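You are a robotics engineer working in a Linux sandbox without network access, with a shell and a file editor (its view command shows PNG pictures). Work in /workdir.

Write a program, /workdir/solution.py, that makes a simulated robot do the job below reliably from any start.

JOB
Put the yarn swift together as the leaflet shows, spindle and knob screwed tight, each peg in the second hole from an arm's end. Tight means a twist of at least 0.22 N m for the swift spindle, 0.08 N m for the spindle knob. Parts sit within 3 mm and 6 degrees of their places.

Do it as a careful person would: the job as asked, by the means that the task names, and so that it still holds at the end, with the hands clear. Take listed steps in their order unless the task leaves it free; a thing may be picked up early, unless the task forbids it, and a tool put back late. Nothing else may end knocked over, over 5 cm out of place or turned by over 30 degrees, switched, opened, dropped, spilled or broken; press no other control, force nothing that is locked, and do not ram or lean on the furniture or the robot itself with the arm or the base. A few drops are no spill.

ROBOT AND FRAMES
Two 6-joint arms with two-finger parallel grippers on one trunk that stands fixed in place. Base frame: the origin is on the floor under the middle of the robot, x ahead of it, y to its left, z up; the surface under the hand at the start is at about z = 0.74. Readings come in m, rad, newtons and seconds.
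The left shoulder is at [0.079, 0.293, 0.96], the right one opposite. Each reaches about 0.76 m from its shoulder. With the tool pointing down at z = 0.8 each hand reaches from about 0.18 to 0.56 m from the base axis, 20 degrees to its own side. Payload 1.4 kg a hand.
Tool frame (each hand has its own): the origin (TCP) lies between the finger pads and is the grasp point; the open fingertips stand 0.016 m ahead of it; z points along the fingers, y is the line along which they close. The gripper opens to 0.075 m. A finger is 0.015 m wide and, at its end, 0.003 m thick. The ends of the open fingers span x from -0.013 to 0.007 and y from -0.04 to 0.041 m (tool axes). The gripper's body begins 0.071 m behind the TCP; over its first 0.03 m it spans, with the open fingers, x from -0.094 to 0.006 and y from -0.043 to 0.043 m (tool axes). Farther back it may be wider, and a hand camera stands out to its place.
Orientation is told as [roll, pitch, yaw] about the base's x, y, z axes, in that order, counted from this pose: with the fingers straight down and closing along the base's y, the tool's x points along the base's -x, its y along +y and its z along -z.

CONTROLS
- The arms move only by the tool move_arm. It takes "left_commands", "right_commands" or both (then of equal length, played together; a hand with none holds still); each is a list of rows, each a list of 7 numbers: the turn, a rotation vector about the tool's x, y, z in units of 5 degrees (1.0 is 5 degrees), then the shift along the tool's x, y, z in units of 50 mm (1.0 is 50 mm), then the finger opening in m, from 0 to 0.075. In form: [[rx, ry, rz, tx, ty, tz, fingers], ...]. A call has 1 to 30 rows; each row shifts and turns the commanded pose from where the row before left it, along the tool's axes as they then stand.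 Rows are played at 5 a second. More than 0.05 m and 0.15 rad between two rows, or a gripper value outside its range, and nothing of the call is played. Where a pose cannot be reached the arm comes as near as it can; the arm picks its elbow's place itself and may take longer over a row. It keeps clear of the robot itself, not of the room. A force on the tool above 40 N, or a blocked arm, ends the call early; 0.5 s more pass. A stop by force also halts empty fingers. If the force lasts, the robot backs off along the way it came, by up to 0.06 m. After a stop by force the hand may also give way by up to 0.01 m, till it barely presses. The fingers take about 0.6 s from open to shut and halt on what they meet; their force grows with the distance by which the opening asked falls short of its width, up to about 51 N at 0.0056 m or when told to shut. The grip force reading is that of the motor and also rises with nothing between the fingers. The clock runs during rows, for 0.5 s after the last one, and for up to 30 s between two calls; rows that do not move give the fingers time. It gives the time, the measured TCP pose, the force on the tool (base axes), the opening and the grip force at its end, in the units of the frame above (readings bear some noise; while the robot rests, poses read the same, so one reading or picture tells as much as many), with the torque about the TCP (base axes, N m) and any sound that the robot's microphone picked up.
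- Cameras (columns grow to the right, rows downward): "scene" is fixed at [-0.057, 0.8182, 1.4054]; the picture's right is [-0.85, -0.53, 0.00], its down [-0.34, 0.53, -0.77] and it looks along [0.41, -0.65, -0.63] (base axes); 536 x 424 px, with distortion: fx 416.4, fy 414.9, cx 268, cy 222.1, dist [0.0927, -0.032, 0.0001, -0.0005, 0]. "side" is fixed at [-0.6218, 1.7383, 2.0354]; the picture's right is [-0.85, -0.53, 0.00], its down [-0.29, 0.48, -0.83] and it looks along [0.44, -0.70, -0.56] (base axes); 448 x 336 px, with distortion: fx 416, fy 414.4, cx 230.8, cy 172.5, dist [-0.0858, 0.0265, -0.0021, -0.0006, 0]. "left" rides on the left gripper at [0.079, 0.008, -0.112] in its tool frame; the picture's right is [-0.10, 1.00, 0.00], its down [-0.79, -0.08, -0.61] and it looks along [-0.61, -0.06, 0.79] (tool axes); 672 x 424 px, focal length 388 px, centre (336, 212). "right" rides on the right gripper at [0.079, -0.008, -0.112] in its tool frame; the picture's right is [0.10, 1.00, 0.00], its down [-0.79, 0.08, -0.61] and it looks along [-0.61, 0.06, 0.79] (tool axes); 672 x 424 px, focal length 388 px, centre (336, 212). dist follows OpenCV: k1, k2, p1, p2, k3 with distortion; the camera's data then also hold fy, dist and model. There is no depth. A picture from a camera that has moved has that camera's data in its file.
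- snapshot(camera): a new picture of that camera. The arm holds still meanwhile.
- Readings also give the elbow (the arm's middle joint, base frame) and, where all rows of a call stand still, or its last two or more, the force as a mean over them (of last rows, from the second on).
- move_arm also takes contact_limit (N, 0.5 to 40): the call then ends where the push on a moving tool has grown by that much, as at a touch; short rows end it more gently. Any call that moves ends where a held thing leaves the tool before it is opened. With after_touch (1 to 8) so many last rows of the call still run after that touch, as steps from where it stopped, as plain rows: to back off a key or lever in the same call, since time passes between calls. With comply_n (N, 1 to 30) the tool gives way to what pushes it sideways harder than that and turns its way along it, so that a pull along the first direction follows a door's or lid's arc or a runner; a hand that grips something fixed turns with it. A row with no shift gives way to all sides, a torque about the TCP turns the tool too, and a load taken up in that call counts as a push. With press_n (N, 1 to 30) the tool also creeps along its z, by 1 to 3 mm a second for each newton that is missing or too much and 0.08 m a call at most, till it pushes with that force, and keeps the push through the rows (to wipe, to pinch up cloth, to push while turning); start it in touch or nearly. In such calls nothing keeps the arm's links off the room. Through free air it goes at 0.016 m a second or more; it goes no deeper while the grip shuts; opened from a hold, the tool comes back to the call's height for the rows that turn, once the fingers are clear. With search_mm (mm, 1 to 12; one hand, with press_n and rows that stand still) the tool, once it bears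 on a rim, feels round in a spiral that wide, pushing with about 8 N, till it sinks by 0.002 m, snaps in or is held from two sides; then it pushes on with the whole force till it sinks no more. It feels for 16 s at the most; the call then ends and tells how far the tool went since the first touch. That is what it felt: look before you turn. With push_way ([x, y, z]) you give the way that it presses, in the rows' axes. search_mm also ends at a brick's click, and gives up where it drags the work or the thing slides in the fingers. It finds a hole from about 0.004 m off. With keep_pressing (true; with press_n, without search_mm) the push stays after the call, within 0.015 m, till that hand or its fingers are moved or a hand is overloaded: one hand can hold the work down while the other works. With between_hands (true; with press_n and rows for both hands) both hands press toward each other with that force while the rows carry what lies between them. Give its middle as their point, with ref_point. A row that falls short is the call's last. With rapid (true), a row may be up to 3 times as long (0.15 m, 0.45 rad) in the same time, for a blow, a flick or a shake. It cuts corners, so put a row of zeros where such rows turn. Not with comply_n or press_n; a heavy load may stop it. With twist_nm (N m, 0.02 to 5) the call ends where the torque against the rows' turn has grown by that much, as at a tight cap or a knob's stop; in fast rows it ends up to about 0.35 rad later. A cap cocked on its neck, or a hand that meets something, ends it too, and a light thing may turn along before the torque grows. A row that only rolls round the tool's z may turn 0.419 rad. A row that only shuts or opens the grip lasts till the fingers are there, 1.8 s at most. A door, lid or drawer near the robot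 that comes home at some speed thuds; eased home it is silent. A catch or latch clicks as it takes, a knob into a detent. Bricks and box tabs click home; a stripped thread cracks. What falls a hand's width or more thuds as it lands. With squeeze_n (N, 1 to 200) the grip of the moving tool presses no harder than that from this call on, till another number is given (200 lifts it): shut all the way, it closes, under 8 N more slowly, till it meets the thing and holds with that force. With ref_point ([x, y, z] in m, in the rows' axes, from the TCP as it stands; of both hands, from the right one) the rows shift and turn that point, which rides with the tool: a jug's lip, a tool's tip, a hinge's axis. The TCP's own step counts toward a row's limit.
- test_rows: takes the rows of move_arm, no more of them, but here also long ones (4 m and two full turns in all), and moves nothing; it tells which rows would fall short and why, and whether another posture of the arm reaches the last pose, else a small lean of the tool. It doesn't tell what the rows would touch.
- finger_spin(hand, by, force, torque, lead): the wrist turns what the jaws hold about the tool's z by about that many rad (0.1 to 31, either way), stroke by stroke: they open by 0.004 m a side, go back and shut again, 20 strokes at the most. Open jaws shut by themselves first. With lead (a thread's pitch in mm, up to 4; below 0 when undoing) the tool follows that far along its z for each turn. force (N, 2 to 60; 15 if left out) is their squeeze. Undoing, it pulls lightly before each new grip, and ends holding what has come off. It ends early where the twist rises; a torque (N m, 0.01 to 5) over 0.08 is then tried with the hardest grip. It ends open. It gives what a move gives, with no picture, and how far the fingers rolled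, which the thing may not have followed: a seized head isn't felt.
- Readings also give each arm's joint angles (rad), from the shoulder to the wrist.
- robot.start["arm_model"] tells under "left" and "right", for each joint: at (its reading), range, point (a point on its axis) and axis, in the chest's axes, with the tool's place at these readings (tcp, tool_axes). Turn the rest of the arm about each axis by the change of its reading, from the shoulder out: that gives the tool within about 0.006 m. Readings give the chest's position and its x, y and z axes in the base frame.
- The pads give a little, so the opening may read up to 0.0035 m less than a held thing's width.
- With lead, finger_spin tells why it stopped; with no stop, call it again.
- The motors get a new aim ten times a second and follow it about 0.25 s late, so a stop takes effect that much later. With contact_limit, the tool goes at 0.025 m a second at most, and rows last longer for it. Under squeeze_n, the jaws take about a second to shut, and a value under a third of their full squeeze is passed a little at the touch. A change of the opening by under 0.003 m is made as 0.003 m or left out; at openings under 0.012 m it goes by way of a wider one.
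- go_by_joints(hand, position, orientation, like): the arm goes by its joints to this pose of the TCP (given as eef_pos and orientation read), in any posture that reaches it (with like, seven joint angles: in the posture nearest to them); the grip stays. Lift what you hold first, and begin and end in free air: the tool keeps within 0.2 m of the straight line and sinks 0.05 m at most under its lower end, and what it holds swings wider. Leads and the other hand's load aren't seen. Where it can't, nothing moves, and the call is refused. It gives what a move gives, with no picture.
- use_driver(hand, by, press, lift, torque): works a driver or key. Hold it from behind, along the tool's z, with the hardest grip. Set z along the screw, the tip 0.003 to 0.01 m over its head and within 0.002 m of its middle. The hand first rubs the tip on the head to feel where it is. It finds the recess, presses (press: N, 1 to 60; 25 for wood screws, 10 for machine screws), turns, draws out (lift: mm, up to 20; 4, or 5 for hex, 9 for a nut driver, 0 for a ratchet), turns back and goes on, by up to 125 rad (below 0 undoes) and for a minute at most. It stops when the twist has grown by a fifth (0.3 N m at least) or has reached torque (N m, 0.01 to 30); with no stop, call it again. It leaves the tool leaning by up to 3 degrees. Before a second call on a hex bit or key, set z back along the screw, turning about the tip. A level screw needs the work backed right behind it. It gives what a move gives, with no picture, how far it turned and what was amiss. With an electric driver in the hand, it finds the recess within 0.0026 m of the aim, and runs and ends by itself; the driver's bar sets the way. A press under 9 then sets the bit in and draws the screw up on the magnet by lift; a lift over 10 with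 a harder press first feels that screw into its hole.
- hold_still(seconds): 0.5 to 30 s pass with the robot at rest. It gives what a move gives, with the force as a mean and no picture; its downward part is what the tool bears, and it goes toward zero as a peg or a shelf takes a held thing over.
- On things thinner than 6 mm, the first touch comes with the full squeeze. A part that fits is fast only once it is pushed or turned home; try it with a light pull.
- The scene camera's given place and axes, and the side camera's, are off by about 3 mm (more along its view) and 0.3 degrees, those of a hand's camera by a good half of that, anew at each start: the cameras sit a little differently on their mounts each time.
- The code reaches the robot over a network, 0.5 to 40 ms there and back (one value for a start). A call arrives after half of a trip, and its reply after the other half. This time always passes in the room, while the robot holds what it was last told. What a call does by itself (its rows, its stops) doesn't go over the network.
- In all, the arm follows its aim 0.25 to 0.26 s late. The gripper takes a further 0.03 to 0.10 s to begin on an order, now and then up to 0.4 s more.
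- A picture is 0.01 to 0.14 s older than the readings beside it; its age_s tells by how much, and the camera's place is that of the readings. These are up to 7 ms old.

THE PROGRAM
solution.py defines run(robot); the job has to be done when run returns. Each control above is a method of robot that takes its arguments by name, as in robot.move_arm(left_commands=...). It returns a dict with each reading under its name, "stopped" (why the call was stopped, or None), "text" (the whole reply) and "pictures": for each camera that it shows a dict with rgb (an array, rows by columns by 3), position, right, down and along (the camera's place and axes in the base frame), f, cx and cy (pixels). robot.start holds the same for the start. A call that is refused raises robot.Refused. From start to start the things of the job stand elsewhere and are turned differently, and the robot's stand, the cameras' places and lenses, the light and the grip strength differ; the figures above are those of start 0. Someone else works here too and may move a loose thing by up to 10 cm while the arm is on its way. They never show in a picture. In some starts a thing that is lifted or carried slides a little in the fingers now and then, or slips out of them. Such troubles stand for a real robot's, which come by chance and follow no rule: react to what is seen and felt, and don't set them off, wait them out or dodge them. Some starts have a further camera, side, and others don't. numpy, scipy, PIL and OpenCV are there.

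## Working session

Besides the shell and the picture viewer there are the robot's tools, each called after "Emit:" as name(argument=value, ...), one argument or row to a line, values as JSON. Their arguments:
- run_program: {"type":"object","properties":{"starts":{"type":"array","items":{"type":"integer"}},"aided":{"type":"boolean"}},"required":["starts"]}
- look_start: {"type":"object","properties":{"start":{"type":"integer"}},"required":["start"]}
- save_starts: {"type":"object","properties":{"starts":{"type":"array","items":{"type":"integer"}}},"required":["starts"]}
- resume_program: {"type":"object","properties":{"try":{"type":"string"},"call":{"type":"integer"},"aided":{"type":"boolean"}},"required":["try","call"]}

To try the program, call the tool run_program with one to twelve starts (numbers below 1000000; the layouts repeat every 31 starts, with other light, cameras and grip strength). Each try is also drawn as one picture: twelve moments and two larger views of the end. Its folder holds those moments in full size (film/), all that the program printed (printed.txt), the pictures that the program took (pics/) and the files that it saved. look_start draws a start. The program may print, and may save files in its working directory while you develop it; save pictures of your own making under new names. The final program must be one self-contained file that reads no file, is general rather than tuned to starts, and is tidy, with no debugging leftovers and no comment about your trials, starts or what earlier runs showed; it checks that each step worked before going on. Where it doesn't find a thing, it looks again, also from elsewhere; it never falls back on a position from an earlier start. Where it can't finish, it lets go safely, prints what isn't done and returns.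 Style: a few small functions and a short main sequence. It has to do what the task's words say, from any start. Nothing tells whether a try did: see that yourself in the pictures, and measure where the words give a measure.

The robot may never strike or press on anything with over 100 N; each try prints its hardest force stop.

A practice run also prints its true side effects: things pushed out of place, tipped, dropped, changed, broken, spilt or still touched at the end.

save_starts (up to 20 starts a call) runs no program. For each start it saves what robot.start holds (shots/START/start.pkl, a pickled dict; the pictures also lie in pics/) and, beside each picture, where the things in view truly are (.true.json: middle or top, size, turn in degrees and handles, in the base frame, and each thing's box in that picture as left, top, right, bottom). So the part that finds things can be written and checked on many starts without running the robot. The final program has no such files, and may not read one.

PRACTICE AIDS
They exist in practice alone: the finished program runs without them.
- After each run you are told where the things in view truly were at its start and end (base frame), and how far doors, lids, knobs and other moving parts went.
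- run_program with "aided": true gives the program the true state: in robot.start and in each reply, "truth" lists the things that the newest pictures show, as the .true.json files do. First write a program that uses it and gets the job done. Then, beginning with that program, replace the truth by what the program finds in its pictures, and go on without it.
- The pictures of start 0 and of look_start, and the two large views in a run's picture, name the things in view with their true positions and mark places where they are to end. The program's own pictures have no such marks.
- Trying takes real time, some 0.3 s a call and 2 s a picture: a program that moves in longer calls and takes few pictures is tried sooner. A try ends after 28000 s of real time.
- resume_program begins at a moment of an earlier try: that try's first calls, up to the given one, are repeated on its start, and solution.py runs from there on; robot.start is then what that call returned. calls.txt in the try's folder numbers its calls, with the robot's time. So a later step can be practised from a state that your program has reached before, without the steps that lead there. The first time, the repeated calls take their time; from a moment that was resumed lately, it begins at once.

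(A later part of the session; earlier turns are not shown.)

```bash
cd /workdir; wc -l src/*; cat src/k_main.py; cat src/i_steps.py
```

```text
    95 src/a_geom.py
   167 src/b_shapes.py
   107 src/c_belief.py
    62 src/d_kin.py
   207 src/e_vision.py
   161 src/f_hand.py
   276 src/g_bench.py
   265 src/h_plan.py
   451 src/i_steps.py
   446 src/j_fit.py
    84 src/k_main.py
  2321 total


# ---------------------------------------------------------------- the job

def recover(bench):
    """After a trouble: lift the hands off whatever they touch, and look for what was missed or dropped."""
    for hand in bench.hands:
        if hand.slipped and hand.opening < 0.003:
            bench.forget(hand.held)
            hand.held = None
        elif hand.slipped:
            hand.width, bench.view = hand.opening, hand.picture()
            bench.regain(hand, [hand.held.local @ pose(Z * slide) for slide in np.linspace(-0.044, 0.044, 23)], 40)
        if hand.p[2] < TABLE + 0.18:
            hand.lag = np.zeros(6)
            with contextlib.suppress(Trouble):
                if not hand.held and hand.opening > 0.003:
                    hand.fingers(hand.opening + 0.014)
                lift(hand, 0.04)
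    missed, bench.missed = bench.missed, None
    if missed:
        verify(bench, missed)


def persist(bench, step, *details):
    """Do a step, and after a trouble do it again; if that goes on, with a fresh grip."""
    for attempt in range(9):
        try:
            if attempt:
                recover(bench)
            for hand in bench.hands if attempt in (3, 6) else ():
                empty(bench, hand)
            return step(bench, *details)
        except (Trouble, ValueError, bench.robot.Refused) as trouble:
            print(f"{trouble}; trying again")
            P('TROUBLE', step.__name__, trouble); checkpoint(bench, 'trouble_%d' % bench.robot.n)  #D
    raise Trouble("it failed too often")


def steps(bench):
    """The leaflet's steps: what each one is for, how it is done, and with what."""
    _, _, lower_arm, upper_arm, lower_foot, upper_foot, knob, ring, spindle = bench.parts.values()
    crosswise = rot(Z * np.pi / 2)
    in_foot = Joint(upper_foot, pose(Z * 0.0375), 0.0195, -0.045, male=True, rest=0.0075)
    on_top = Joint(spindle, pose(Z * 0.0452), 0.0113, -0.0115, rest=0.0072)
    holes = [Joint(arm, pose([x, 0, 0.043]), 0.014, -0.049, male=True) for arm in (lower_arm, upper_arm) for x in (-0.14, 0.14)]
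    return [("laying the lower foot", lay_foot),
            ("crossing the feet", mount, upper_foot, Joint(lower_foot, pose(R=crosswise), 0.021), cross_lap),
            ("setting the spindle in", mount, spindle, in_foot),
            ("tightening the spindle", screw, spindle, in_foot, 0.42),
            ("putting the ring on", mount, ring, Joint(spindle, pose(Z * 0.0117), 0.0383, -0.005)),
            ("putting the lower arm on", mount, lower_arm, Joint(spindle, pose(Z * 0.0247), 0.0283, -0.008)),
            ("putting the upper arm on", mount, upper_arm, Joint(lower_arm, pose(R=crosswise), 0.0203)),
            ("putting the knob on", mount, knob, on_top),
            ("tightening the knob", screw, knob, on_top, 0.22),
            *[(f"setting peg {number}", set_peg, holes, number) for number in range(1, 5)],
            ("squaring the arms up", square_up, holes)]


def stow(bench):
    for hand in bench.hands:
        empty(bench, hand)
    for hand in bench.hands:
        park(bench, hand)


def run(robot):
    robot = Rob(robot)  #D
    bench, to_do = Bench(robot), [("finding the parts",)]
    try:
        persist(bench, survey)
        versus(bench); checkpoint(bench, 'survey')  #D
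        to_do = steps(bench)
        while to_do:
            persist(bench, *to_do[0][1:])
            checkpoint(bench, 'step%d' % (15 - len(to_do)))  #D
            del to_do[0]
        print("The yarn swift is together.")
    except Trouble:
        print("Not done: " + ", ".join(step[0] for step in to_do))
    try:
        persist(bench, stow)
    except Trouble:
        print("The hands could not be put away.")


# ---------------------------------------------------------------- looking round

LOOKOUTS = [np.array([x, y, TABLE]) for x in (0.27, 0.42, 0.57) for y in (-0.3, -0.05, 0.2, 0.45)]


def obstacles(bench, *but):
    return Relief([thing for thing in bench.things + [bench.stand] if thing not in but])


def park(bench, hand):
    aside = pose([0.17, 0.56 * hand.sign, 0.95], tool_at(1.15 * hand.sign, 0.1))
    if norm(hand.p - aside[:3, 3]) > 0.08:
        hand.lag = np.zeros(6)
        hand.play(route(hand, aside, obstacles(bench, hand.held)))


def travel(bench, hand, T):
    """Bring the tool to T, after getting the other hand out of the way."""
    park(bench, bench.hands[hand is bench.hands[0]])
    hand.lag = np.zeros(6)
    hand.play(route(hand, T, obstacles(bench, hand.held)))


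def look_at(bench, point):
    """Look at the point from above, if possible with an empty hand, and search that picture for whatever is lost."""
    best = (np.inf, None, None)
    for hand in bench.hands:
        sight = apply(hand.camera.local, 0.33 * unit([0, -0.22, 1]))
        turns = [tool_at(yaw, pitch) for yaw in TURNS for pitch in (-0.15, 0, 0.2)]
        poses = np.array([pose(point - R @ sight, R) for R in turns])
        relief = obstacles(bench, hand.held)
        total = cost(hand, poses, relief, OPEN) + 0.3 * np.abs(hand.joints(poses) - hand.joints(hand.T)).max(1)
        if hand.held:
            total += 5 + relief.crowding(poses @ hand.held.local, hand.held.shape.skin)
        if total.min() < best[0]:
            best = (total.min(), hand, poses[total.argmin()])
    _, hand, T = best
    if hand is None:
        return {}
    if not hand.held:
        hand.grip = OPEN
    travel(bench, hand, T)
    seen = bench.look(hand)
    bench.search()
    return seen


def scan(bench, picture):
    """Search a picture of the scene camera for the large things that are lost."""
    view = View(picture, bench.scene)
    for thing in list(bench.lost):
        if thing.shape.radius > 0.1:
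            bench.find(view, thing)


def locate(bench, thing):
    """If the thing is lost, look for it: where it was last, in the scene with the hands aside, then all over the table."""
    thing = thing.chain[-1]
    last = np.r_[thing.p[:2], TABLE]
    if thing in bench.lost and thing.p[2]:
        look_at(bench, last)
    if thing in bench.lost and is_bar(thing):
        for hand in bench.hands:
            park(bench, hand)
        scan(bench, bench.robot.snapshot(camera="scene")["pictures"]["scene"])
    points = sorted(LOOKOUTS, key=lambda point: norm(point - last))
    for point in points + [point + RANDOM.uniform([-0.05, 0.03, 0], [0.07, 0.15, 0]) for point in points]:
        if thing in bench.lost:
            look_at(bench, point)
    if thing in bench.lost:
        raise Trouble(f"the {thing.name} is nowhere to be seen")


def evidence(bench, thing, first, second):
    """By how many edges a look at the thing favours the first of two guesses at it, each a shape and a pose in its frame."""
    look_at(bench, thing.p + 0.02 * RANDOM.normal(size=3) * [1, 1, 0])
    doubt = 2 * bench.belief.doubt(thing, bench.view.camera) + LEEWAY
    fits = [bench.view.fit(Thing(thing.name, shape, thing.T @ T), bench.around(thing), doubt) for shape, T in (first, second)]
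    P('>> twins', thing.name, [f and (round(f.met, 2), f.count) for f in fits])  #D
    return sum(sign * found.count * (found.met - 0.5) for sign, found in zip((1, -1), fits) if all(fits))


def tell_apart(bench, kind, *shapes):
    """The two feet differ only in the side that their notch is on, and so do the two arms."""
    lower, upper = bench.parts["lower " + kind], bench.parts["upper " + kind]
    margin = 0
    for thing, sign in ((lower, 1), (upper, -1)) * 2:
        if abs(margin) < 12:
            margin += sign * evidence(bench, thing, *[(shape, pose()) for shape in shapes])
    for thing, name, shape in zip((lower, upper) if margin > 0 else (upper, lower), ("lower ", "upper "), shapes):
        thing.name, thing.shape = name + kind, shape
        bench.parts[thing.name] = thing


def survey(bench):
    """Find everything: large things in the scene picture, the rest with the hands' cameras."""
    scan(bench, bench.robot.start["pictures"]["scene"])
    for hand in bench.hands:
        bench.look(hand)
        bench.search()
    for name in ("block", "spindle"):
        bench.forget(bench.parts[name])
        locate(bench, bench.parts[name])
    for thing in bench.parts.values():
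        locate(bench, thing)
    tell_apart(bench, "foot", LOWER_FOOT, UPPER_FOOT)
    tell_apart(bench, "arm", LOWER_ARM, UPPER_ARM)


def vouched(seen, thing):
    """Whether anything was seen of the thing and of all that stands with it."""
    return any(seen[other] for other in seen if other.chain[-1] is thing.chain[-1])


def must_see(bench, hand, thing):
    """Look, and make sure that the thing is where it should be."""
    seen = bench.look(hand)
    if seen.get(thing) is False and (thing.name == "peg" or not vouched(seen, thing)):
        bench.missed = thing if thing.name == "peg" else thing.chain[-1]
        raise Trouble(f"the {thing.name} is not where it was")
    return seen


def verify(bench, thing):
    """Have a good look at a thing that was missed. What is gone from there is lost, till it is found again."""
    seen = look_at(bench, thing.p) or {thing: False}
    near = [other for other in seen if seen[other] is False and norm(other.p - thing.p) < 0.1]
    for gone in {other.chain[-1] for other in near if not vouched(seen, other)}:
        bench.forget(gone)
    if thing in near and thing.carrier and vouched(seen, thing):
        bench.forget(thing)
    bench.search()


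# ---------------------------------------------------------------- taking parts and setting them down

def reach_for(bench, hand, thing, way):
    """Put the open fingers round the thing."""
    hand.grip = way.opening
    travel(bench, hand, before(grasp(thing, way)))
    must_see(bench, hand, thing)
    hand.settle(raised(grasp(thing, way), 0.028), 0.003)
    hand.trim()
    hand.go(raised(grasp(thing, way), 0.005), stride=0.012)
    must_see(bench, hand, thing)
    hand.settle(grasp(thing, way), 0.001, tries=2)


def close_on(bench, hand, thing, width):
    """Shut the fingers, which centres the thing between them and turns it flat against them."""
    hand.fingers(0)
    if abs(hand.opening - width) > 0.004:
        bench.shake(thing, 3)
        raise Trouble(f"the fingers have not closed on the {thing.name}")
    local = inv(hand.T) @ thing.T
    if is_bar(thing):
        local = moved(local, turn=swing(local[:3, 1], Y * np.sign(local[1, 1])))
    else:
        local = moved(local, turn=swing(local[:3, 2], unit(local[:3, 2] * [1, 0, 1])))
    ahead = np.r_[unit(np.cross(hand.T[:3, 1], Z)) @ hand.T[:3, :3], 0, 0, 0]
    spread = np.vstack([np.diag([0.0007, 0.0007, 0.0007, 0.008, 0.02, 0.008]), 0.0015 * ahead])
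    bench.belief.put(thing, moved(local, -Y * local[1, 3]), spread, hand)
    hand.held, hand.width = thing, hand.opening


def lift(hand, height):
    """Straight up at first, then on to that height as near to straight as the arm can."""
    top = within_reach(hand, hand.reading(moved(hand.T, Z * height + (overhang(hand.held) if hand.held else 0))))
    start = raised(hand.arm.read, min(height, 0.02))
    hand.play(line(hand.arm.read, start, 0.012) + line(start, top, 0.015))


def take(bench, hand, thing, way):
    hand.mishaps.append(grasp(thing, way))
    reach_for(bench, hand, thing, way)
    close_on(bench, hand, thing, way.width)
    lift(hand, 0.035)
    hand.mishaps.pop()
    bench.look(hand)


def let_go(bench, hand, carrier=None):
    thing, hand.held = hand.held, None
    hand.fingers(hand.opening + 0.014)
    bench.belief.hand_over(thing, carrier)
    bench.belief.loosen(thing, [0.001] * 3 + [0.01] * 3)


def withdraw(bench, hand):
    lift(hand, 0.045)
    return bench.look(hand)


def best_variant(bench, hand, goal, rise):
    thing = hand.held
    costs = delivery(hand, thing, inv(thing.local), goal, rise, obstacles(bench, thing))
    if np.isinf(costs.min()):
        raise Trouble(f"the {thing.name} can't be brought to its place as it is held")
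    return variants(thing, goal)[costs.argmin()]


def set_down(bench, hand, goal):
    """Put the held thing on the table."""
    thing = hand.held
    goal = best_variant(bench, hand, goal, 0.02)
    travel(bench, hand, raised(goal, 0.02) @ inv(thing.local))
    bench.look(hand)
    hand.trim()
    hand.go(raised(goal, -0.002) @ inv(thing.local), stride=0.007)
    let_go(bench, hand)
    roll = 30 if lies(thing) else 1
    bench.belief.put(thing, levelled(thing.T, rest_for(thing)), play(thing) * [3, 3, 2, roll, roll, 3])
    if withdraw(bench, hand).get(thing) is False:
        verify(bench, thing)


# ---------------------------------------------------------------- where to build, and where parts wait

# Half sizes of the rectangles about the site, along the lower foot and across it, that a waiting part has to keep out of.
FEET = [(0.16, 0.045), (0.055, 0.16)]
KEEP_OUT = {"lower foot": [], "upper foot": FEET[:1], "spindle": FEET, "ring": [(0.175, 0.06), (0.065, 0.175)], "lower arm": FEET,
            "upper arm": FEET + [(0.05, 0.225)], "knob": [(0.24, 0.055), (0.055, 0.24), (0.1, 0.1)], "peg": [(0.25, 0.25)]}
CROSS = np.array([(a, b, -0.01) for k in np.linspace(-0.145, 0.145, 15) for w in (-0.03, 0.03) for a, b in ((k, w), (w, k))])
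SWEEP = np.array([(r * np.cos(a), r * np.sin(a), 0.052) for r in (0.17, 0.204) for a in np.arange(0, 2 * np.pi, 0.08)])


def in_the_way(thing, poses):
    """For each of these poses in the site's frame, whether the thing would hinder the work from there."""
    points = np.abs(spread_out(poses, thing.shape.skin)[..., :2])
    return sum(((points < half).all(2).any(1) for half in KEEP_OUT[thing.name]), np.zeros(len(poses), bool))


def choose_site(bench):
    """A place for the lower foot: near both arms, with room for the swift to spin, and with few parts to clear away."""
    foot, loose = bench.parts["lower foot"], [thing for thing in bench.parts.values() if thing.name in KEEP_OUT]
    sites = np.array([levelled(foot.T, rest_for(foot))] + [
        pose((x, y, 0), rot(Z * yaw)) @ rest_for(foot)
        for x, y, yaw in itertools.product(np.arange(0.33, 0.48, 0.0125), np.arange(0.04, 0.36, 0.02), TURNS[:12])])
    relief, places = obstacles(bench, *loose), sites[:, :2, 3]
    total = relief.crowding(sites, SWEEP) + relief.crowding(sites, CROSS) + 50 * ~bench.on_table(sites, CROSS)
    total += 100 * np.maximum(np.linalg.norm(places - shoulder(1)[:2], axis=1) - 0.4, 0)
    total += 25 * np.maximum(np.linalg.norm(places - shoulder(-1)[:2], axis=1) - 0.58, 0)
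    total += sum((3 if is_bar(thing) else 2) * in_the_way(thing, np.linalg.inv(sites) @ thing.T) for thing in loose)
    total[0] -= 1.5
    P('>> site', total.min().round(1), total.argmin(), places[total.argmin()], round(np.degrees(heading(sites[total.argmin(), :3, 0]))))  #D
    return sites[total.argmin()]


def rest_for(thing):
    return KINDS[thing.name].rests[thing.name == "spindle"]


def rests(bench, thing, relief, count):
    """Some free places on the table where the thing can wait."""
    turned = np.array([pose(R=rot(Z * yaw)) @ rest_for(thing) for yaw in RANDOM.uniform(-np.pi, np.pi, 200)])
    poses = np.tile(turned, (80 if is_bar(thing) else 20, 1, 1))
    poses[:, :2, 3] += RANDOM.uniform([0.24, -0.35], [0.6, 0.6], (len(poses), 2))
    poses = poses[bench.on_table(poses, 1.1 * thing.shape.skin[::7])]
    poses = poses[~in_the_way(thing, inv(bench.site) @ poses)]
    crowding = relief.crowding(poses, thing.shape.skin)
    return poses[np.argsort(crowding, kind="stable")[:min(count, (crowding < 0.5).sum())]]


def plan_relay(bench, thing, goal, rise):
    """The cheapest move to a free place from which the thing can go to the goal, if one is given: cost, hand, way, place."""
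    relief, best = obstacles(bench, thing), (np.inf, None, None, None)
    options = pickups(bench.hands, thing, relief)
    for rest in rests(bench, thing, relief, 60) if options else ():
        total, hand, way = plan_move(options, thing, rest, 0.02, relief)
        if total < best[0]:
            there = Thing(thing.name, thing.shape, rest)
            onward = pickups(bench.hands, there, relief)
            total += plan_move(onward, there, rest if goal is None else goal, rise, relief)[0]
            best = min(best, (total, hand, way, rest), key=lambda plan: plan[0])
    P('PLAN relay', thing.name, '%.1f' % best[0], best[1] and (best[1].name, np.round(best[2], 3), best[3][:2, 3]))  #D
    return best


def hemmed_in(bench, thing):
    """Whether the thing is a bar that lies too near the robot's stand for a good grip."""
    if not is_bar(thing) or thing.p[0] > 0.25:
        return False
    grips = pickups(bench.hands, thing, obstacles(bench, thing))
    P('>> hemmed', thing.name, thing.p, min([value + near_stand(hand, grasp(thing, way), way.opening) for value, hand, way in grips], default=99))  #D
    return all(value + near_stand(hand, grasp(thing, way), way.opening) > 5 for value, hand, way in grips)


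def hooks(hand, thing, out):
    """Ways to hook the shut fingers behind a bar, beside its notch: cost, pose of the tool, and which end that pulls out."""
    _, half_width, half_height = thing.shape.skin.max(0)
    for offset, behind, turn, pitch, lean in itertools.product(
            (-0.11, -0.042, 0.042, 0.11), (0.014, 0.009), (-1.57, 1.57), (0, 0.3), (0.65, 0.8)):
        R = rot(np.cross(Z, out) * lean) @ tool_at(heading(out) + turn, pitch)
        tip = apply(thing.T, [offset, 0, half_height - 0.009]) - out * (half_width + behind)
        hook = pose(tip - 0.016 * R[:, 2], R)
        points = apply(hand.reading(moved(hook, 0.004 * out + 0.014 * Z)), hand_skin(0))
        overlap = np.max(0.176 - points[np.abs(points[:, 2] - 0.825) < 0.03, 0], initial=0)
        yield strain(hand, hook) + 400 * overlap + 15 * abs(offset) - 100 * behind + lean, hook, offset


def draw_out(bench, thing):
    """Pull a bar away from the robot's stand. It swings about its far end."""
    relief, out, options = obstacles(bench, thing), thing.T[:3, 1] * np.sign(thing.T[0, 1]), []
    for hand in bench.hands:
        for (value, hook, offset), pull in itertools.product(hooks(hand, thing, out), (0.05, 0.035, 0.02)):
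            pivot = thing.p - thing.T[:3, 0] * np.sign(offset) * thing.shape.radius
            pulled = moved(thing.T, turn=swing(hook[:3, 3] - pivot, hook[:3, 3] + out * pull - pivot) * Z, about=pivot)
            poses = np.array([moved(hook, 0.03 * (out + Z)), moved(hook, out * (pull + 0.012))])
            total = value + cost(hand, poses, relief, 0).sum() + relief.crowding(pulled[None], thing.shape.skin)[0]
            options.append((total - 50 * pull, hand, pulled, inv(thing.T) @ hook, *poses))
    total, hand, pulled, hold, waiting, end = min(options, key=lambda option: option[0])
    P('>> draw', thing.name, hand.name, total, hold[:3, 2:].T.round(3), gap(thing.T, pulled).round(3))  #D
    if total < LAST_RESORT:
        hand.fingers(0)
        travel(bench, hand, waiting)
        must_see(bench, hand, thing)
        hook = thing.T @ hold
        with contextlib.suppress(Trouble):
            hand.settle(moved(hook, 0.004 * out + 0.014 * Z), 0.003)
        with contextlib.suppress(Trouble):
            hand.go(hook, hook, stride=0.007)
        hand.go(end, end, stride=0.007)
        thing.local = pulled
        find_again(bench, hand, thing)
    return total < LAST_RESORT


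def topple(bench, thing):
    """Push a bar that stands on its edge over onto its underside. Its notch tells which side that is."""
    _, half_width, top = thing.shape.skin.max(0)
    other_way, margin = pose(Z * (top + thing.shape.skin[:, 2].min()), rot(Y * np.pi)), 5
    for _ in range(4):
        if abs(margin) < 12:
            margin += evidence(bench, thing, (thing.shape, pose()), (thing.shape, other_way))
    if margin < 0:
        thing.local = thing.local @ other_way
    relief, over, options = obstacles(bench, thing), -thing.T[:3, 2], []
    for hand, offset, turn, pitch in itertools.product(bench.hands, (-0.08, -0.04, 0.04, 0.08), (-1.57, 1.57), (0, 0.3, 0.6)):
        R = tool_at(heading(over) + turn, pitch)
        start = pose(apply(thing.T, [offset, 0, top + 0.013]) + Z * (half_width - 0.009) - 0.016 * R[:, 2], R)
        poses = np.array([before(start), start, moved(start, 0.045 * over)])
        options.append((cost(hand, poses, relief, 0).sum() + 15 * abs(offset), hand, inv(thing.T) @ start))
    total, hand, hold = min(options, key=lambda option: option[0])
    P('>> topple', thing.name, round(margin), hand.name, total, over.round(2))  #D
    if np.isinf(total):
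        raise Trouble(f"the {thing.name} can't be pushed over")
    hand.fingers(0)
    travel(bench, hand, before(thing.T @ hold))
    must_see(bench, hand, thing)
    hand.settle(raised(thing.T @ hold, 0.02), 0.003)
    hand.settle(thing.T @ hold, 0.002)
    hand.go(*[moved(thing.T @ hold, 0.045 * over)] * 2, stride=0.007)
    find_again(bench, hand, thing)


def find_again(bench, hand, thing):
    lift(hand, 0.06)
    bench.forget(thing)
    locate(bench, thing)


def free_up(bench, thing):
    """Find the thing; if need be, lay it flat and get it out from beside the robot's stand."""
    locate(bench, thing)
    for _ in range(4):
        if on_edge(thing):
            topple(bench, thing)
        elif not hemmed_in(bench, thing) or not draw_out(bench, thing):
            return


def put_aside(bench, thing, goal=None, rise=0.02, limit=np.inf):
    """Move the thing to a better place, if that can be done for less than the limit."""
    total, hand, way, rest = plan_relay(bench, thing, goal, rise)
    if total < limit:
        take(bench, hand, thing, way)
        set_down(bench, hand, rest)
    return total < limit


def empty(bench, hand):
    """Set down what the hand holds, at the easiest free place: as it should rest, else a little higher, else on end."""
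    thing = hand.held
    if thing is None:
        return
    relief = obstacles(bench, thing)
    places = rests(bench, thing, relief, 100)
    on_end = [pose((*place[:2, 3], TABLE - thing.shape.skin[:, 2].min())) for place in places if not is_bar(thing)]
    for goals in (places, [raised(place, 0.008) for place in places], on_end):
        costs = [delivery(hand, thing, inv(thing.local), goal, 0.02, relief).min() for goal in goals]
        if np.isfinite(costs).any():
            return set_down(bench, hand, goals[np.argmin(costs)])
    raise Trouble(f"there is no place to set the {thing.name} down")


def fetch(bench, thing, goal, rise):
    """Take the thing up so that it can go to the goal; if no one grasp does that well, move it to a better place first."""
    for hand in bench.hands:
        if hand.held is thing:
            if np.isfinite(delivery(hand, thing, inv(thing.local), goal, rise, obstacles(bench, thing)).min()):
                return hand
        empty(bench, hand)
    for relays in range(3):
        free_up(bench, thing)
        relief = obstacles(bench, thing)
        total, hand, way = plan_move(pickups(bench.hands, thing, relief), thing, goal, rise, relief)
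        P('PLAN', thing.name, '%.1f' % total, hand and hand.name, way and np.round(way, 3))  #D
        stays = thing.name in ("peg", "spindle") and not lies(thing)
        if total < 6 + 3 * relays or stays and hand or not put_aside(bench, thing, goal, rise, total - 1.5):
            break
    else:
        hand = None
    if hand is None:
        if bench.parts["lower arm"].carrier is bench.parts["spindle"]:
            turn_arms(bench, 0.8, 0.2)
        raise Trouble(f"the {thing.name} can't be brought to its place")
    take(bench, hand, thing, way)
    return hand


def askew(thing):
    return is_bar(thing) and thing.p[2] > rest_for(thing)[2, 3] + 0.0035


def lay_foot(bench):
    """Clear a site, and lay the lower foot there."""
    foot = bench.parts["lower foot"]
    for hand in bench.hands:
        empty(bench, hand)
    for thing in bench.parts.values():
        locate(bench, thing)
    bench.site = choose_site(bench)
    for thing in sorted(bench.parts.values(), key=lambda thing: (not askew(thing), thing.shape.radius)):
        if thing.name in KEEP_OUT and (askew(thing) or in_the_way(thing, inv(bench.site)[None] @ thing.T)[0]):
            free_up(bench, thing)
            if not put_aside(bench, thing):
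                look_at(bench, LOOKOUTS[RANDOM.integers(len(LOOKOUTS))])
                raise Trouble(f"the {thing.name} can't be cleared away")
    if norm(gap(foot.T, bench.site)) > 0.01:
        set_down(bench, fetch(bench, foot, bench.site, 0.02), bench.site)
    locate(bench, foot)
    if off_site(bench, 0.02):
        raise Trouble("the lower foot is not at its site")


def off_site(bench, margin):
    """Whether the lower foot is shifted or turned from its site by about that much."""
    foot = bench.parts["lower foot"]
    return norm(foot.p - bench.site[:3, 3]) + foot.shape.radius * abs(foot.T[:3, 0] @ bench.site[:3, 1]) / 2 > margin
```

```bash
cd /workdir; cat src/j_fit.py
```

```text
# ---------------------------------------------------------------- fitting parts

class Joint(NamedTuple):
    """Where a part goes on its base."""
    base: Thing
    seat: np.ndarray
    entry: float  # how far above its seat the part begins to engage
    mouth: float = 0.0  # where on the part's axis that happens
    male: bool = False
    rest: float = 0.0  # how far above its seat it stays until it is screwed down


def height(thing, joint):
    return (inv(joint.base.T @ joint.seat) @ thing.T)[2, 3]


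def sits(thing, joint):
    x, y, z = (inv(joint.seat) @ thing.local)[:3, 3]
    return thing.carrier is joint.base and np.hypot(x, y) < 0.01 and z < joint.rest + (0.006 if thing.name == "peg" else 0.003)


class Fit:
    """The held part over its seat. Places are in mm from where it begins to engage, leans in degrees, pushes in N."""

    def __init__(self, bench, hand, joint):
        self.bench, self.hand, self.thing, self.joint = bench, hand, hand.held, joint
        goal = best_variant(bench, hand, raised(joint.base.T @ joint.seat, joint.rest), joint.entry + 0.02)
        self.seat = inv(joint.base.T) @ raised(goal, -joint.rest)
        tool = goal @ inv(self.thing.local)
        ahead = unit(np.cross(tool[:3, 1], Z))
        ahead *= -1 if is_bar(self.thing) and ahead @ (tool - goal)[:3, 3] < -0.01 else 1
        self.axes = np.column_stack([ahead, np.cross(Z, ahead), Z])
        self.pitch, self.level, self.tip = np.arctan2(-tool[2, 0], -tool[2, 2]), None, None
        P('>> fit', self.thing.name, hand.name, round(self.pitch, 2), hand.joints(tool).round(2))  #D

    def part(self, place, lean=(0, 0), yaw=0):
        T = moved(self.joint.base.T @ self.seat, self.axes @ place / 1000 + Z * self.joint.entry)
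        turn = np.cross(Z, self.axes[:, :2] @ lean) + Z * yaw
        return moved(T, turn=np.radians(turn), about=apply(T, Z * self.joint.mouth))

    def tool(self, *where):
        return self.part(*where) @ inv(self.thing.local)

    @property
    def place(self):
        mouth = Z * self.joint.mouth
        return (apply(self.thing.T, mouth) - apply(self.part((0, 0, 0)), mouth)) @ self.axes * 1000

    def play(self, *steps):
        """Each step is a place, then a lean, a push and a yaw if there are any."""
        def command(place, lean=(0, 0), push=(0, 0, 0), yaw=0):
            mouth = apply(self.part(place), Z * self.joint.mouth)
            return self.hand.pushing(self.tool(place, lean, yaw), self.axes @ push, mouth)
        self.hand.play([command(*step) for step in steps])

    @property
    def sunk(self):
        """How far the part is above the level at which it was felt to rest, by the arm's readings alone; else as it is seen."""
        if self.level is None:
            return self.place[2]
        now, then = (apply(self.hand.arm.true(read), self.tip)[2] for read in (self.hand.arm.read, self.level))
        return (now - then) * 1000

    def look(self, shaken=0.0):
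        """Look again, as the base may have moved. The arms tip when a peg presses on them."""
        self.bench.shake(self.joint.base, shaken)
        if self.thing.name == "peg":
            self.bench.belief.loosen(self.joint.base, ROCK * shaken)
        if must_see(self.bench, self.hand, self.joint.base).get(self.thing) is False and self.place[2] > 3:
            pivots = [moved(self.thing.local, turn=Y * turn, about=0.005 * Z) for turn in np.linspace(-0.45, 0.45, 19)]
            self.bench.regain(self.hand, pivots, 70)

    def hover(self, aside=0):
        """Bring the part over its place, first to one side if it would hide that."""
        travel(self.bench, self.hand, self.tool((0, -aside, 16)))
        self.look(1)
        self.hand.trim()
        self.hand.go(self.tool((0, 0, 12)), self.tool((0, 0, 7)))
        self.look()
        self.hand.trim()

    def back_off(self, *where):
        self.hand.go(raised(self.hand.T, 0.01 - self.place[2] / 1000), self.tool(*where), stride=0.012)

    def peck(self, u, v, gain, depths=(-2, -1)):
        """Lift the part clear and set it down lightly. It comes down the same way each time, so its error can be learnt."""
        hand, yaw = self.hand, 3 * is_bar(self.thing)
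        self.play(*[[(u, v, h), (0, 0), (0, 0, 0), yaw * max(h - 6, 0) / 10] for h in (16, 16, 10, 6, 3, 0, *depths[:-1])],
                  [(u, v, depths[-1]), (0, 0), (0, 0, -2)])
        error = gap(hand.T, self.tool((u, v, self.place[2])))
        P('>> peck', self.thing.name, np.round([u, v], 1), self.place.round(1), np.degrees(error[3:] @ self.axes).round(1))  #D
        hand.lag = np.clip(hand.lag + gain * error * [1, 1, 0, 0.5, 0.5, 1], -MOST_LAG, MOST_LAG)

    def rests(self):
        """Take in that the part rests on its base's face. This corrects its range, which the camera judges poorly."""
        thing, belief, error = self.thing, self.bench.belief, self.place[2] / 1000
        sight = unit(thing.local[:3, 3] - self.hand.camera.local[:3, 3])
        belief.loosen(thing, [np.r_[sight * min(abs(error), 0.006), 0, 0, 0]])
        belief.observe(thing, self.joint.base, raised(thing.T, -error), np.diag([0, 0, 0.0003 ** -2, 0, 0, 0]))

    def feel(self):
        """Touch down beside the hole, to find the level of its mouth."""
        for _ in range(4):
            self.peck(0, 6, 0.8)
            self.look(1)
            error = self.place[2]
            P('>> feel', self.place.round(1))  #D
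            self.level, self.tip = self.hand.arm.read, apply(self.thing.local, Z * self.joint.mouth)
            self.bench.shake(self.joint.base, abs(error) / 4)
            self.rests()
            if error > -2.5:
                return
        raise Trouble(f"the {self.thing.name} finds nothing to rest on")

    def push_home(self):
        """Press the part down in growing steps, rocking it, and stirring it where it sticks. True if it is well in."""
        depth, stuck = (self.joint.rest - self.joint.entry) * 1000, False
        for step in (4, 8, 16, 16, 16, 16, 16):
            (u, v, top), sunk = self.place, self.sunk
            end = max(top - step, depth)
            stir = [[(u, v, top), (0, 0), (-3 * np.cos(a), 3 * np.sin(a), -1.5)] for a in np.arange(9) * np.pi / 4]
            press = [[(u, v, h), (np.cos(2 * k), np.sin(2 * k)), (0, 0, -0.7)]
                     for k, h in enumerate(np.linspace(top, end, int(abs(top - end) / 4) + 2))]
            self.play(*[[(u, v, top + 2)], *stir] * int(stuck), *press, [(u, v, end), (0, 0), (0, 0, -3)], [(u, v, end)])
            self.look(1)
            P('>> home', self.place.round(1), round(depth, 1), round(self.sunk, 1))  #D
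            stuck = self.sunk > sunk - 1.2
            if norm(self.place[:2]) > 6 or stuck and self.sunk > -2.5:
                return False
            if max(self.place[2], self.sunk) < min(depth + 3, depth / 2):
                return True
        return max(self.place[2], self.sunk) < -7 and self.thing.name != "upper arm"


class Chances:
    """Where the hole may be, about the place where it is seen, after the tries so far."""

    def __init__(self, fit):
        self.spots = np.dstack(np.meshgrid(*[np.arange(-24, 25) / 4] * 2, indexing="ij"))
        offsets = (self.spots - [GRIPS[fit.thing.name].aim, 0]) / [1.7 + 3 * max(fit.pitch, 0) * (fit.thing.name != "peg"), 1.3]
        self.chance = (1 + (offsets ** 2).sum(2)) ** -3

    def best(self):
        return self.spots[np.unravel_index(cv2.GaussianBlur(self.chance, (0, 0), 3).argmax(), self.chance.shape)]

    def missed(self, place):
        self.chance *= 1 - 0.8 * np.exp(-((self.spots - place[:2]) ** 2).sum(2) ** 2)


def cross_lap(bench, hand, joint):
    """Lay the held foot into the other's notch: tilted, so that first one pair of walls and then the other find each other.

    While it slides to the second wall its raised edge has to be just clear of the lower foot; the tries differ in that height.
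    It slides away from the shoulder, as the soft arm keeps its height better that way.
    """
    fit, hold = Fit(bench, hand, joint), hand.held.local
    fit.axes[:, 1] *= np.copysign(1, fit.axes[:, 1] @ (joint.base.p - shoulder(hand.sign)))
    travel(bench, hand, fit.tool((4, -26, 17), (7, 0)))
    for attempt, h in enumerate((-10, -8.5, -11.5, -7.5)):
        fit.look(2 * (attempt > 0))
        if off_site(bench, 0.03) or norm(gap(hold, fit.thing.local)[3:]) > 0.12:
            break
        hand.trim()
        hand.go(fit.tool((4, -12, 8), (7, 0)))
        fit.look()
        hand.trim()
        fit.play([(4, -12, 3), (7, 0)], [(4, -12, -2.5), (7, 0)], [(2, -12, -2.5), (7, 0)],
                 [(0, -12, -2.5), (7, 0), (-1, 0, 0)], [(0, -12, -5), (4, 3), (-1, 0, -0.5)],
                 [(0, -12, -8), (1, 6), (-1, 0, -1)], [(0, -11, h), (0, 10), (-0.5, 0, -1)], [(0, -10, h), (0, 11)])
        P('>> lap1', h, fit.place.round(1))  #D
        if fit.place[2] < -2.5:
            h += (h - fit.place[2]) / 2
            fit.play([(0, -5, h), (0, 11), (0, 0.7, 0)], [(0, 0, h), (0, 10), (0, 1.4, 0)], [(0, 1, h), (0, 8), (0, 2, 0)],
                     [(0, 2, h), (0, 6), (0, 2, 0)], [(0, 2.5, h - 2), (0, 5), (0, 2, -0.5)],
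                     [(0, 3, -15), (0, 4), (0, 2, -1.5)], [(0, 3, -19), (0, 1), (0, 1.5, -3)],
                     [(0, 3, -21), (0, 0), (0, 0, -4)])
            bench.shake(joint.base, 6)
            if fit.place[2] < -14:
                bench.belief.pin(fit.thing, joint.base, fit.seat, [0.0007, 0.0007, 1, 1, 1, 0.01])
                fit.play(*[[(0, 0, -21), (lean, lean), (0, 0, -push)] for lean, push in ((1, 7), (-1, 7), (0, 1))])
            bench.look(hand)
            P('>> lap2', fit.place.round(1))  #D
            if height(fit.thing, joint) < 0.003:
                return
        fit.back_off((4, -26, 17), (7, 0))
    empty(bench, hand)
    raise Trouble("the feet do not go into each other")


def plug(bench, hand, joint):
    """Put the held part's tenon into its hole, or its hole on the pin. Each try goes where the hole is then likeliest to be."""
    fit = Fit(bench, hand, joint)
    chances = Chances(fit)
    for _ in range(4):
        fit.hover(aside=25 * (not joint.male))
        fit.feel()
        for _ in range(10):
            fit.peck(*chances.best(), 0.5)
            fit.look(0.5)
            P('>>   then', fit.place.round(1), round(fit.sunk, 1))  #D
            if abs(fit.sunk) < 0.5:
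                fit.rests()
            chances.missed(fit.place)
            if min(fit.sunk, fit.place[2] + 1.8) < -0.5 and norm(fit.place[:2]) < 4.5 and fit.push_home():
                return
        fit.back_off((0, 0, 16))
    empty(bench, hand)
    raise Trouble(f"the {fit.thing.name} does not go in")


def stick_in(bench, hand, joint):
    """Put the held peg into its hole. After a miss the arms swing back level and may have spun, so they are looked at anew."""
    fit = Fit(bench, hand, joint)
    chances, arms = Chances(fit), [bench.parts["lower arm"], bench.parts["upper arm"]]
    fit.hover()
    untouched = [arm.local for arm in arms]
    for _ in range(14):
        fit.peck(*chances.best(), 0.6, depths=(-3, -6, -8))
        fit.look(2)
        P('>>   then', fit.place.round(1))  #D
        if fit.place[2] < -1.5 and norm(fit.place[:2]) < 4.5 and fit.push_home():
            return
        if fit.place[2] > -4:
            fit.rests()
        chances.missed(fit.place)
        hand.go(raised(hand.T, 0.034))
        for arm, local in zip(arms, untouched):
            arm.local = moved(local, turn=Z * gap(local, arm.local)[5])
        fit.look(1)
        P('>>   top', fit.place.round(1))  #D
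    raise Trouble("the peg does not go in")


# ---------------------------------------------------------------- screwing

LEAD = 0.00125 / (2 * np.pi)


class Screwing:
    """A hand that turns a part clockwise on its thread. Angles count from where a stroke begins."""

    def __init__(self, bench, hand, thing, joint, hold):
        self.bench, self.hand, self.thing, self.joint, self.width = bench, hand, thing, joint, GRIPS[thing.name].width
        runs = clockwise_runs(cost(hand, variants(thing, thing.T) @ hold, obstacles(bench, thing), self.width + 0.016))
        self.start, self.span = TURNS[runs.argmax()], TURNS[max(runs.max() - 1, 0)]
        self.hold = pose(R=rot(Z * self.start)) @ hold

    @property
    def angle(self):
        return wrap(heading((self.thing.T @ self.hold)[:3, 1]) - heading(self.hand.T[:3, 1]) - 2) + 2

    def path(self, end, press):
        poses = [self.thing.T @ pose(R=rot(-Z * angle)) @ self.hold
                 for angle in np.linspace(self.angle, end, int(abs(end - self.angle) / 0.39) + 2)]
        return [self.hand.pushing(T, -Z * press, self.thing.p) for T in poses]

    def turn(self, end, press):
        """Turn on to that angle while pressing down. Gives the twist that is left at the end."""
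        hand, thing, start = self.hand, self.thing, self.angle
        hand.lag = np.zeros(6)
        hand.play(self.path(end, press)[not hand.grip:], grip=0.0 if hand.grip else None, rapid=True)
        if abs(hand.opening - self.width) > 0.004:
            raise Trouble(f"the fingers have lost the {thing.name}")
        thing.local = raised(thing.local, -np.clip(LEAD * (self.angle - start), 0, max(height(thing, self.joint), 0)))
        return hand.reply[hand.name + "_ft_torque"][2]

    def release(self):
        self.hand.play(self.path(self.angle + 0.02, 0)[1:])
        self.bench.belief.loosen(self.thing.chain[-1], SLIDE * [1, 1, 1, 1, 1, 3])
        self.bench.belief.loosen(self.thing, [0.0001, 0.0001, 0.0002, 0.002, 0.002, 0])

    def back(self):
        """Let go, turn back to where the strokes begin, and look."""
        self.release()
        self.hand.play(self.path(0, 0)[1:], grip=self.width + 0.014, rapid=True)
        must_see(self.bench, self.hand, self.thing)
        NOTE(self.bench, 'turned', self.thing, self.joint.base.T @ self.joint.seat)  #D

    def tighten(self, torque):
        """Long strokes bring the part near its seat. Then it is felt for; pressing keeps the feet from turning along.

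        Late in a stroke the fingers may bind, so the twist counts only soon after a fresh grip.
        """
        resisted, aim, tight = 0, self.angle, False
        for _ in range(200):
            if tight or aim + (0.04 if resisted else 0.14) > self.span + 0.02:
                self.back()
                resisted, aim = min(resisted, 3), 0
            free_turn = (height(self.thing, self.joint) - 0.0013) / LEAD
            aim += 0.04 if resisted else np.clip(free_turn, 0.14, max(self.span - aim, 0.14))
            twist = self.turn(aim, min(4 + 4 * resisted, 14) if self.joint.male else 3)
            P('>> twist', round(aim, 2), round(self.angle, 2), twist, '%.1f' % (height(self.thing, self.joint) * 1000), self.hand.force, self.hand.arm.read[2, 3])  #D
            tight = resisted and twist > torque * (1 if resisted < 8 else 0.75)
            if tight and aim < 0.6:
                return
            resisted = resisted + 1 if twist > 0.12 else max(min(resisted, 3) - 1, 0)
        raise Trouble(f"the {self.thing.name} does not get tight")


def screw(bench, thing, joint, torque):
    """Screw a part that sits on its thread till it resists with that torque."""
    locate(bench, thing)
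    ways = [Way(0, pitch, 0, GRIPS[thing.name].width) for pitch in (0, 0.15)]
    options = [(Screwing(bench, hand, thing, joint, inv(thing.T) @ grasp(thing, way)), way)
               for way in ways for hand in bench.hands]
    screwing, way = max(options, key=lambda option: option[0].span - option[1].pitch)
    hand = screwing.hand
    P('>> screw', hand.name, way.pitch, screwing.span)  #D
    reach_for(bench, hand, thing, way._replace(yaw=screwing.start))
    screwing.tighten(torque)
    screwing.release()
    hand.fingers(way.opening)
    withdraw(bench, hand)
    NOTE(bench, 'tight', thing, joint.base.T @ joint.seat)  #D
    if abs(height(thing, joint)) > 0.003:
        raise Trouble(f"the {thing.name} is tight, but not on its seat")
    bench.belief.put(thing, joint.seat, RATTLE * [1, 1, 1, 1, 1, 0], joint.base)


def seat(bench, hand, joint):
    """The held part is on its base: it rides on that from now on."""
    thing, hand.held = hand.held, None
    local, above = inv(joint.base.T) @ thing.T, max(height(thing, joint) - joint.rest, 0)
    T = min(variants(thing, joint.seat), key=lambda T: norm(gap(T, local)[3:])) if is_bar(thing) else joint.seat
    spins = thing.name == "lower arm"
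    spread = [0.0003, 0.0003, 0.0015 + above / 2, 0.01, 0.01, 0.03 if spins else 0.005 * is_bar(thing)]
    bench.belief.put(thing, moved(T, Z * (joint.rest + above / 3), Z * gap(T, local)[5] * spins), spread, joint.base)


def mount(bench, thing, joint, fit=plug):
    """Fetch a part, fit it, and see that it sits."""
    locate(bench, joint.base)
    if thing.name != "upper foot":
        bench.site = bench.parts["lower foot"].T
    elif off_site(bench, 0.03):
        lay_foot(bench)
    hand = fetch(bench, thing, joint.base.T @ raised(joint.seat, joint.rest), joint.entry + 0.02)
    fit(bench, hand, joint)
    seat(bench, hand, joint)
    if thing.name == "knob":
        screwing = Screwing(bench, hand, thing, joint, inv(thing.T) @ hand.T)
        screwing.turn(screwing.span, 3)
        screwing.release()
    hand.fingers(hand.opening + 0.014)
    bench.shake(joint.base, 2)
    if not withdraw(bench, hand).get(thing) or not sits(thing, joint):
        verify(bench, thing)
    NOTE(bench, 'left', thing, joint.base.T @ joint.seat)  #D
    if not sits(thing, joint):
        raise Trouble(f"the {thing.name} does not sit as it should")


# ---------------------------------------------------------------- the arms and their pegs

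def turn_arms(bench, angle, within):
    """Swing the mounted arms round by that angle, guiding one of them between the half-open fingers."""
    lower, spindle = bench.parts["lower arm"], bench.parts["spindle"]
    goal = heading(lower.local[:3, 0]) + angle
    for _ in range(5):
        angle = wrap(goal - heading(lower.local[:3, 0]))
        if abs(angle) < within:
            return
        turns = np.linspace(0, angle, int(abs(angle) / 0.1) + 2)
        riders = [thing for thing in bench.things if lower in thing.chain]
        fixed, best = obstacles(bench, *riders), (-np.inf,)
        for arm in filter(is_bar, riders):
            for value, hand, way in pickups([hand for hand in bench.hands if not hand.held], arm, obstacles(bench, arm)):
                if abs(way.offset) > 0.06 and not way.lean:
                    poses = np.array([moved(grasp(arm, way), turn=Z * turn, about=spindle.p) for turn in turns])
                    count = np.argmin(np.r_[cost(hand, poses, fixed, way.opening) < 3, False])
                    best = max(best, (12 * count / len(turns) - value, count, arm, hand, way), key=lambda option: option[0])
        if np.isinf(best[0]) or best[1] < 2:
            break
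        _, count, arm, hand, way = best
        P('>> turn', round(angle, 2), round(turns[count - 1], 2), arm.name, hand.name, np.round(way, 2))  #D
        reach_for(bench, hand, arm, way)
        hand.fingers(way.width + 0.003)
        start, local = grasp(arm, way), lower.local
        arc = [moved(start, turn=Z * turn, about=spindle.p) for turn in turns[1:count]]
        hand.go(*arc)
        hand.settle(arc[-1], 0.002)
        lower.local = moved(local, turn=Z * gap(start, hand.T)[5])
        bench.shake(lower, 2)
        hand.fingers(way.opening)
        withdraw(bench, hand)
        NOTE(bench, 'turned', lower, bench.parts['upper foot'].T)  #D
    for hand in bench.hands:
        empty(bench, hand)
    raise Trouble("the arms can't be turned")


def free_holes(bench, holes):
    """The holes that have no peg yet. A peg that was lost and is found standing in one of them counts."""
    for thing in [bench.parts["lower arm"], *bench.pegs]:
        locate(bench, thing)
    for peg, hole in itertools.product(bench.pegs, holes):
        if peg.carrier is None and not lies(peg) and norm(peg.p - (hole.base.T @ hole.seat)[:3, 3]) < 0.012:
            bench.belief.put(peg, hole.seat, 4 * RATTLE, hole.base)
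    return [hole for hole in holes if not any(sits(peg, hole) for peg in bench.pegs)]


def set_peg(bench, holes, number):
    """Put the next peg in. If the free holes are hard to reach, first turn the arms."""
    lower, free = bench.parts["lower arm"], free_holes(bench, holes)
    if len(holes) - len(free) >= number:
        return
    pegs = [hand.held for hand in bench.hands if hand.held]
    pegs = pegs or [peg for peg in bench.pegs if not any(sits(peg, hole) for hole in holes)]
    plans, local = [], lower.local
    options = {peg: pickups(bench.hands, peg, obstacles(bench, peg)) for peg in pegs}
    for angle, extra in ((0, 0), (np.pi, 2.5), (np.pi / 2, 3.5), (-np.pi / 2, 3.5), (0.8, 4), (-0.8, 4)):
        lower.local = moved(local, turn=Z * angle)
        for peg in pegs if not plans or min(plans)[0] > extra + 2 else ():
            relief = obstacles(bench, peg)
            for hole in free:
                if peg.carrier in bench.hands:
                    total = delivery(peg.carrier, peg, inv(peg.local), hole.base.T @ hole.seat, 0.03, relief).min()
                else:
                    total = plan_move(options[peg], peg, hole.base.T @ hole.seat, 0.03, relief)[0]
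                plans.append((min(total, 99) + extra, len(plans), angle, peg, hole))
    lower.local = local
    _, _, angle, peg, hole = min(plans)
    P('>> peg', round(min(plans)[0], 1), angle)  #D
    turn_arms(bench, angle, 0.12)
    mount(bench, peg, hole, stick_in)


def square_up(bench, holes):
    """Look at the whole swift, and bring the arms over the feet as the leaflet shows them."""
    lower = bench.parts["lower arm"]
    for _ in range(6):
        seen = look_at(bench, lower.p)
        for peg in bench.pegs:
            if seen.get(peg) is False:
                verify(bench, peg)
        angle = wrap(heading(bench.parts["upper foot"].T[:3, 0]) - heading(lower.T[:3, 0]), np.pi)
        P('>> square', round(angle, 3), {t.name: s for t, s in seen.items()})  #D
        if free_holes(bench, holes):
            set_peg(bench, holes, len(holes))
        elif abs(angle) < 0.07:
            return
        else:
            turn_arms(bench, angle, 0.05)
    raise Trouble("the arms are not over the feet")
```

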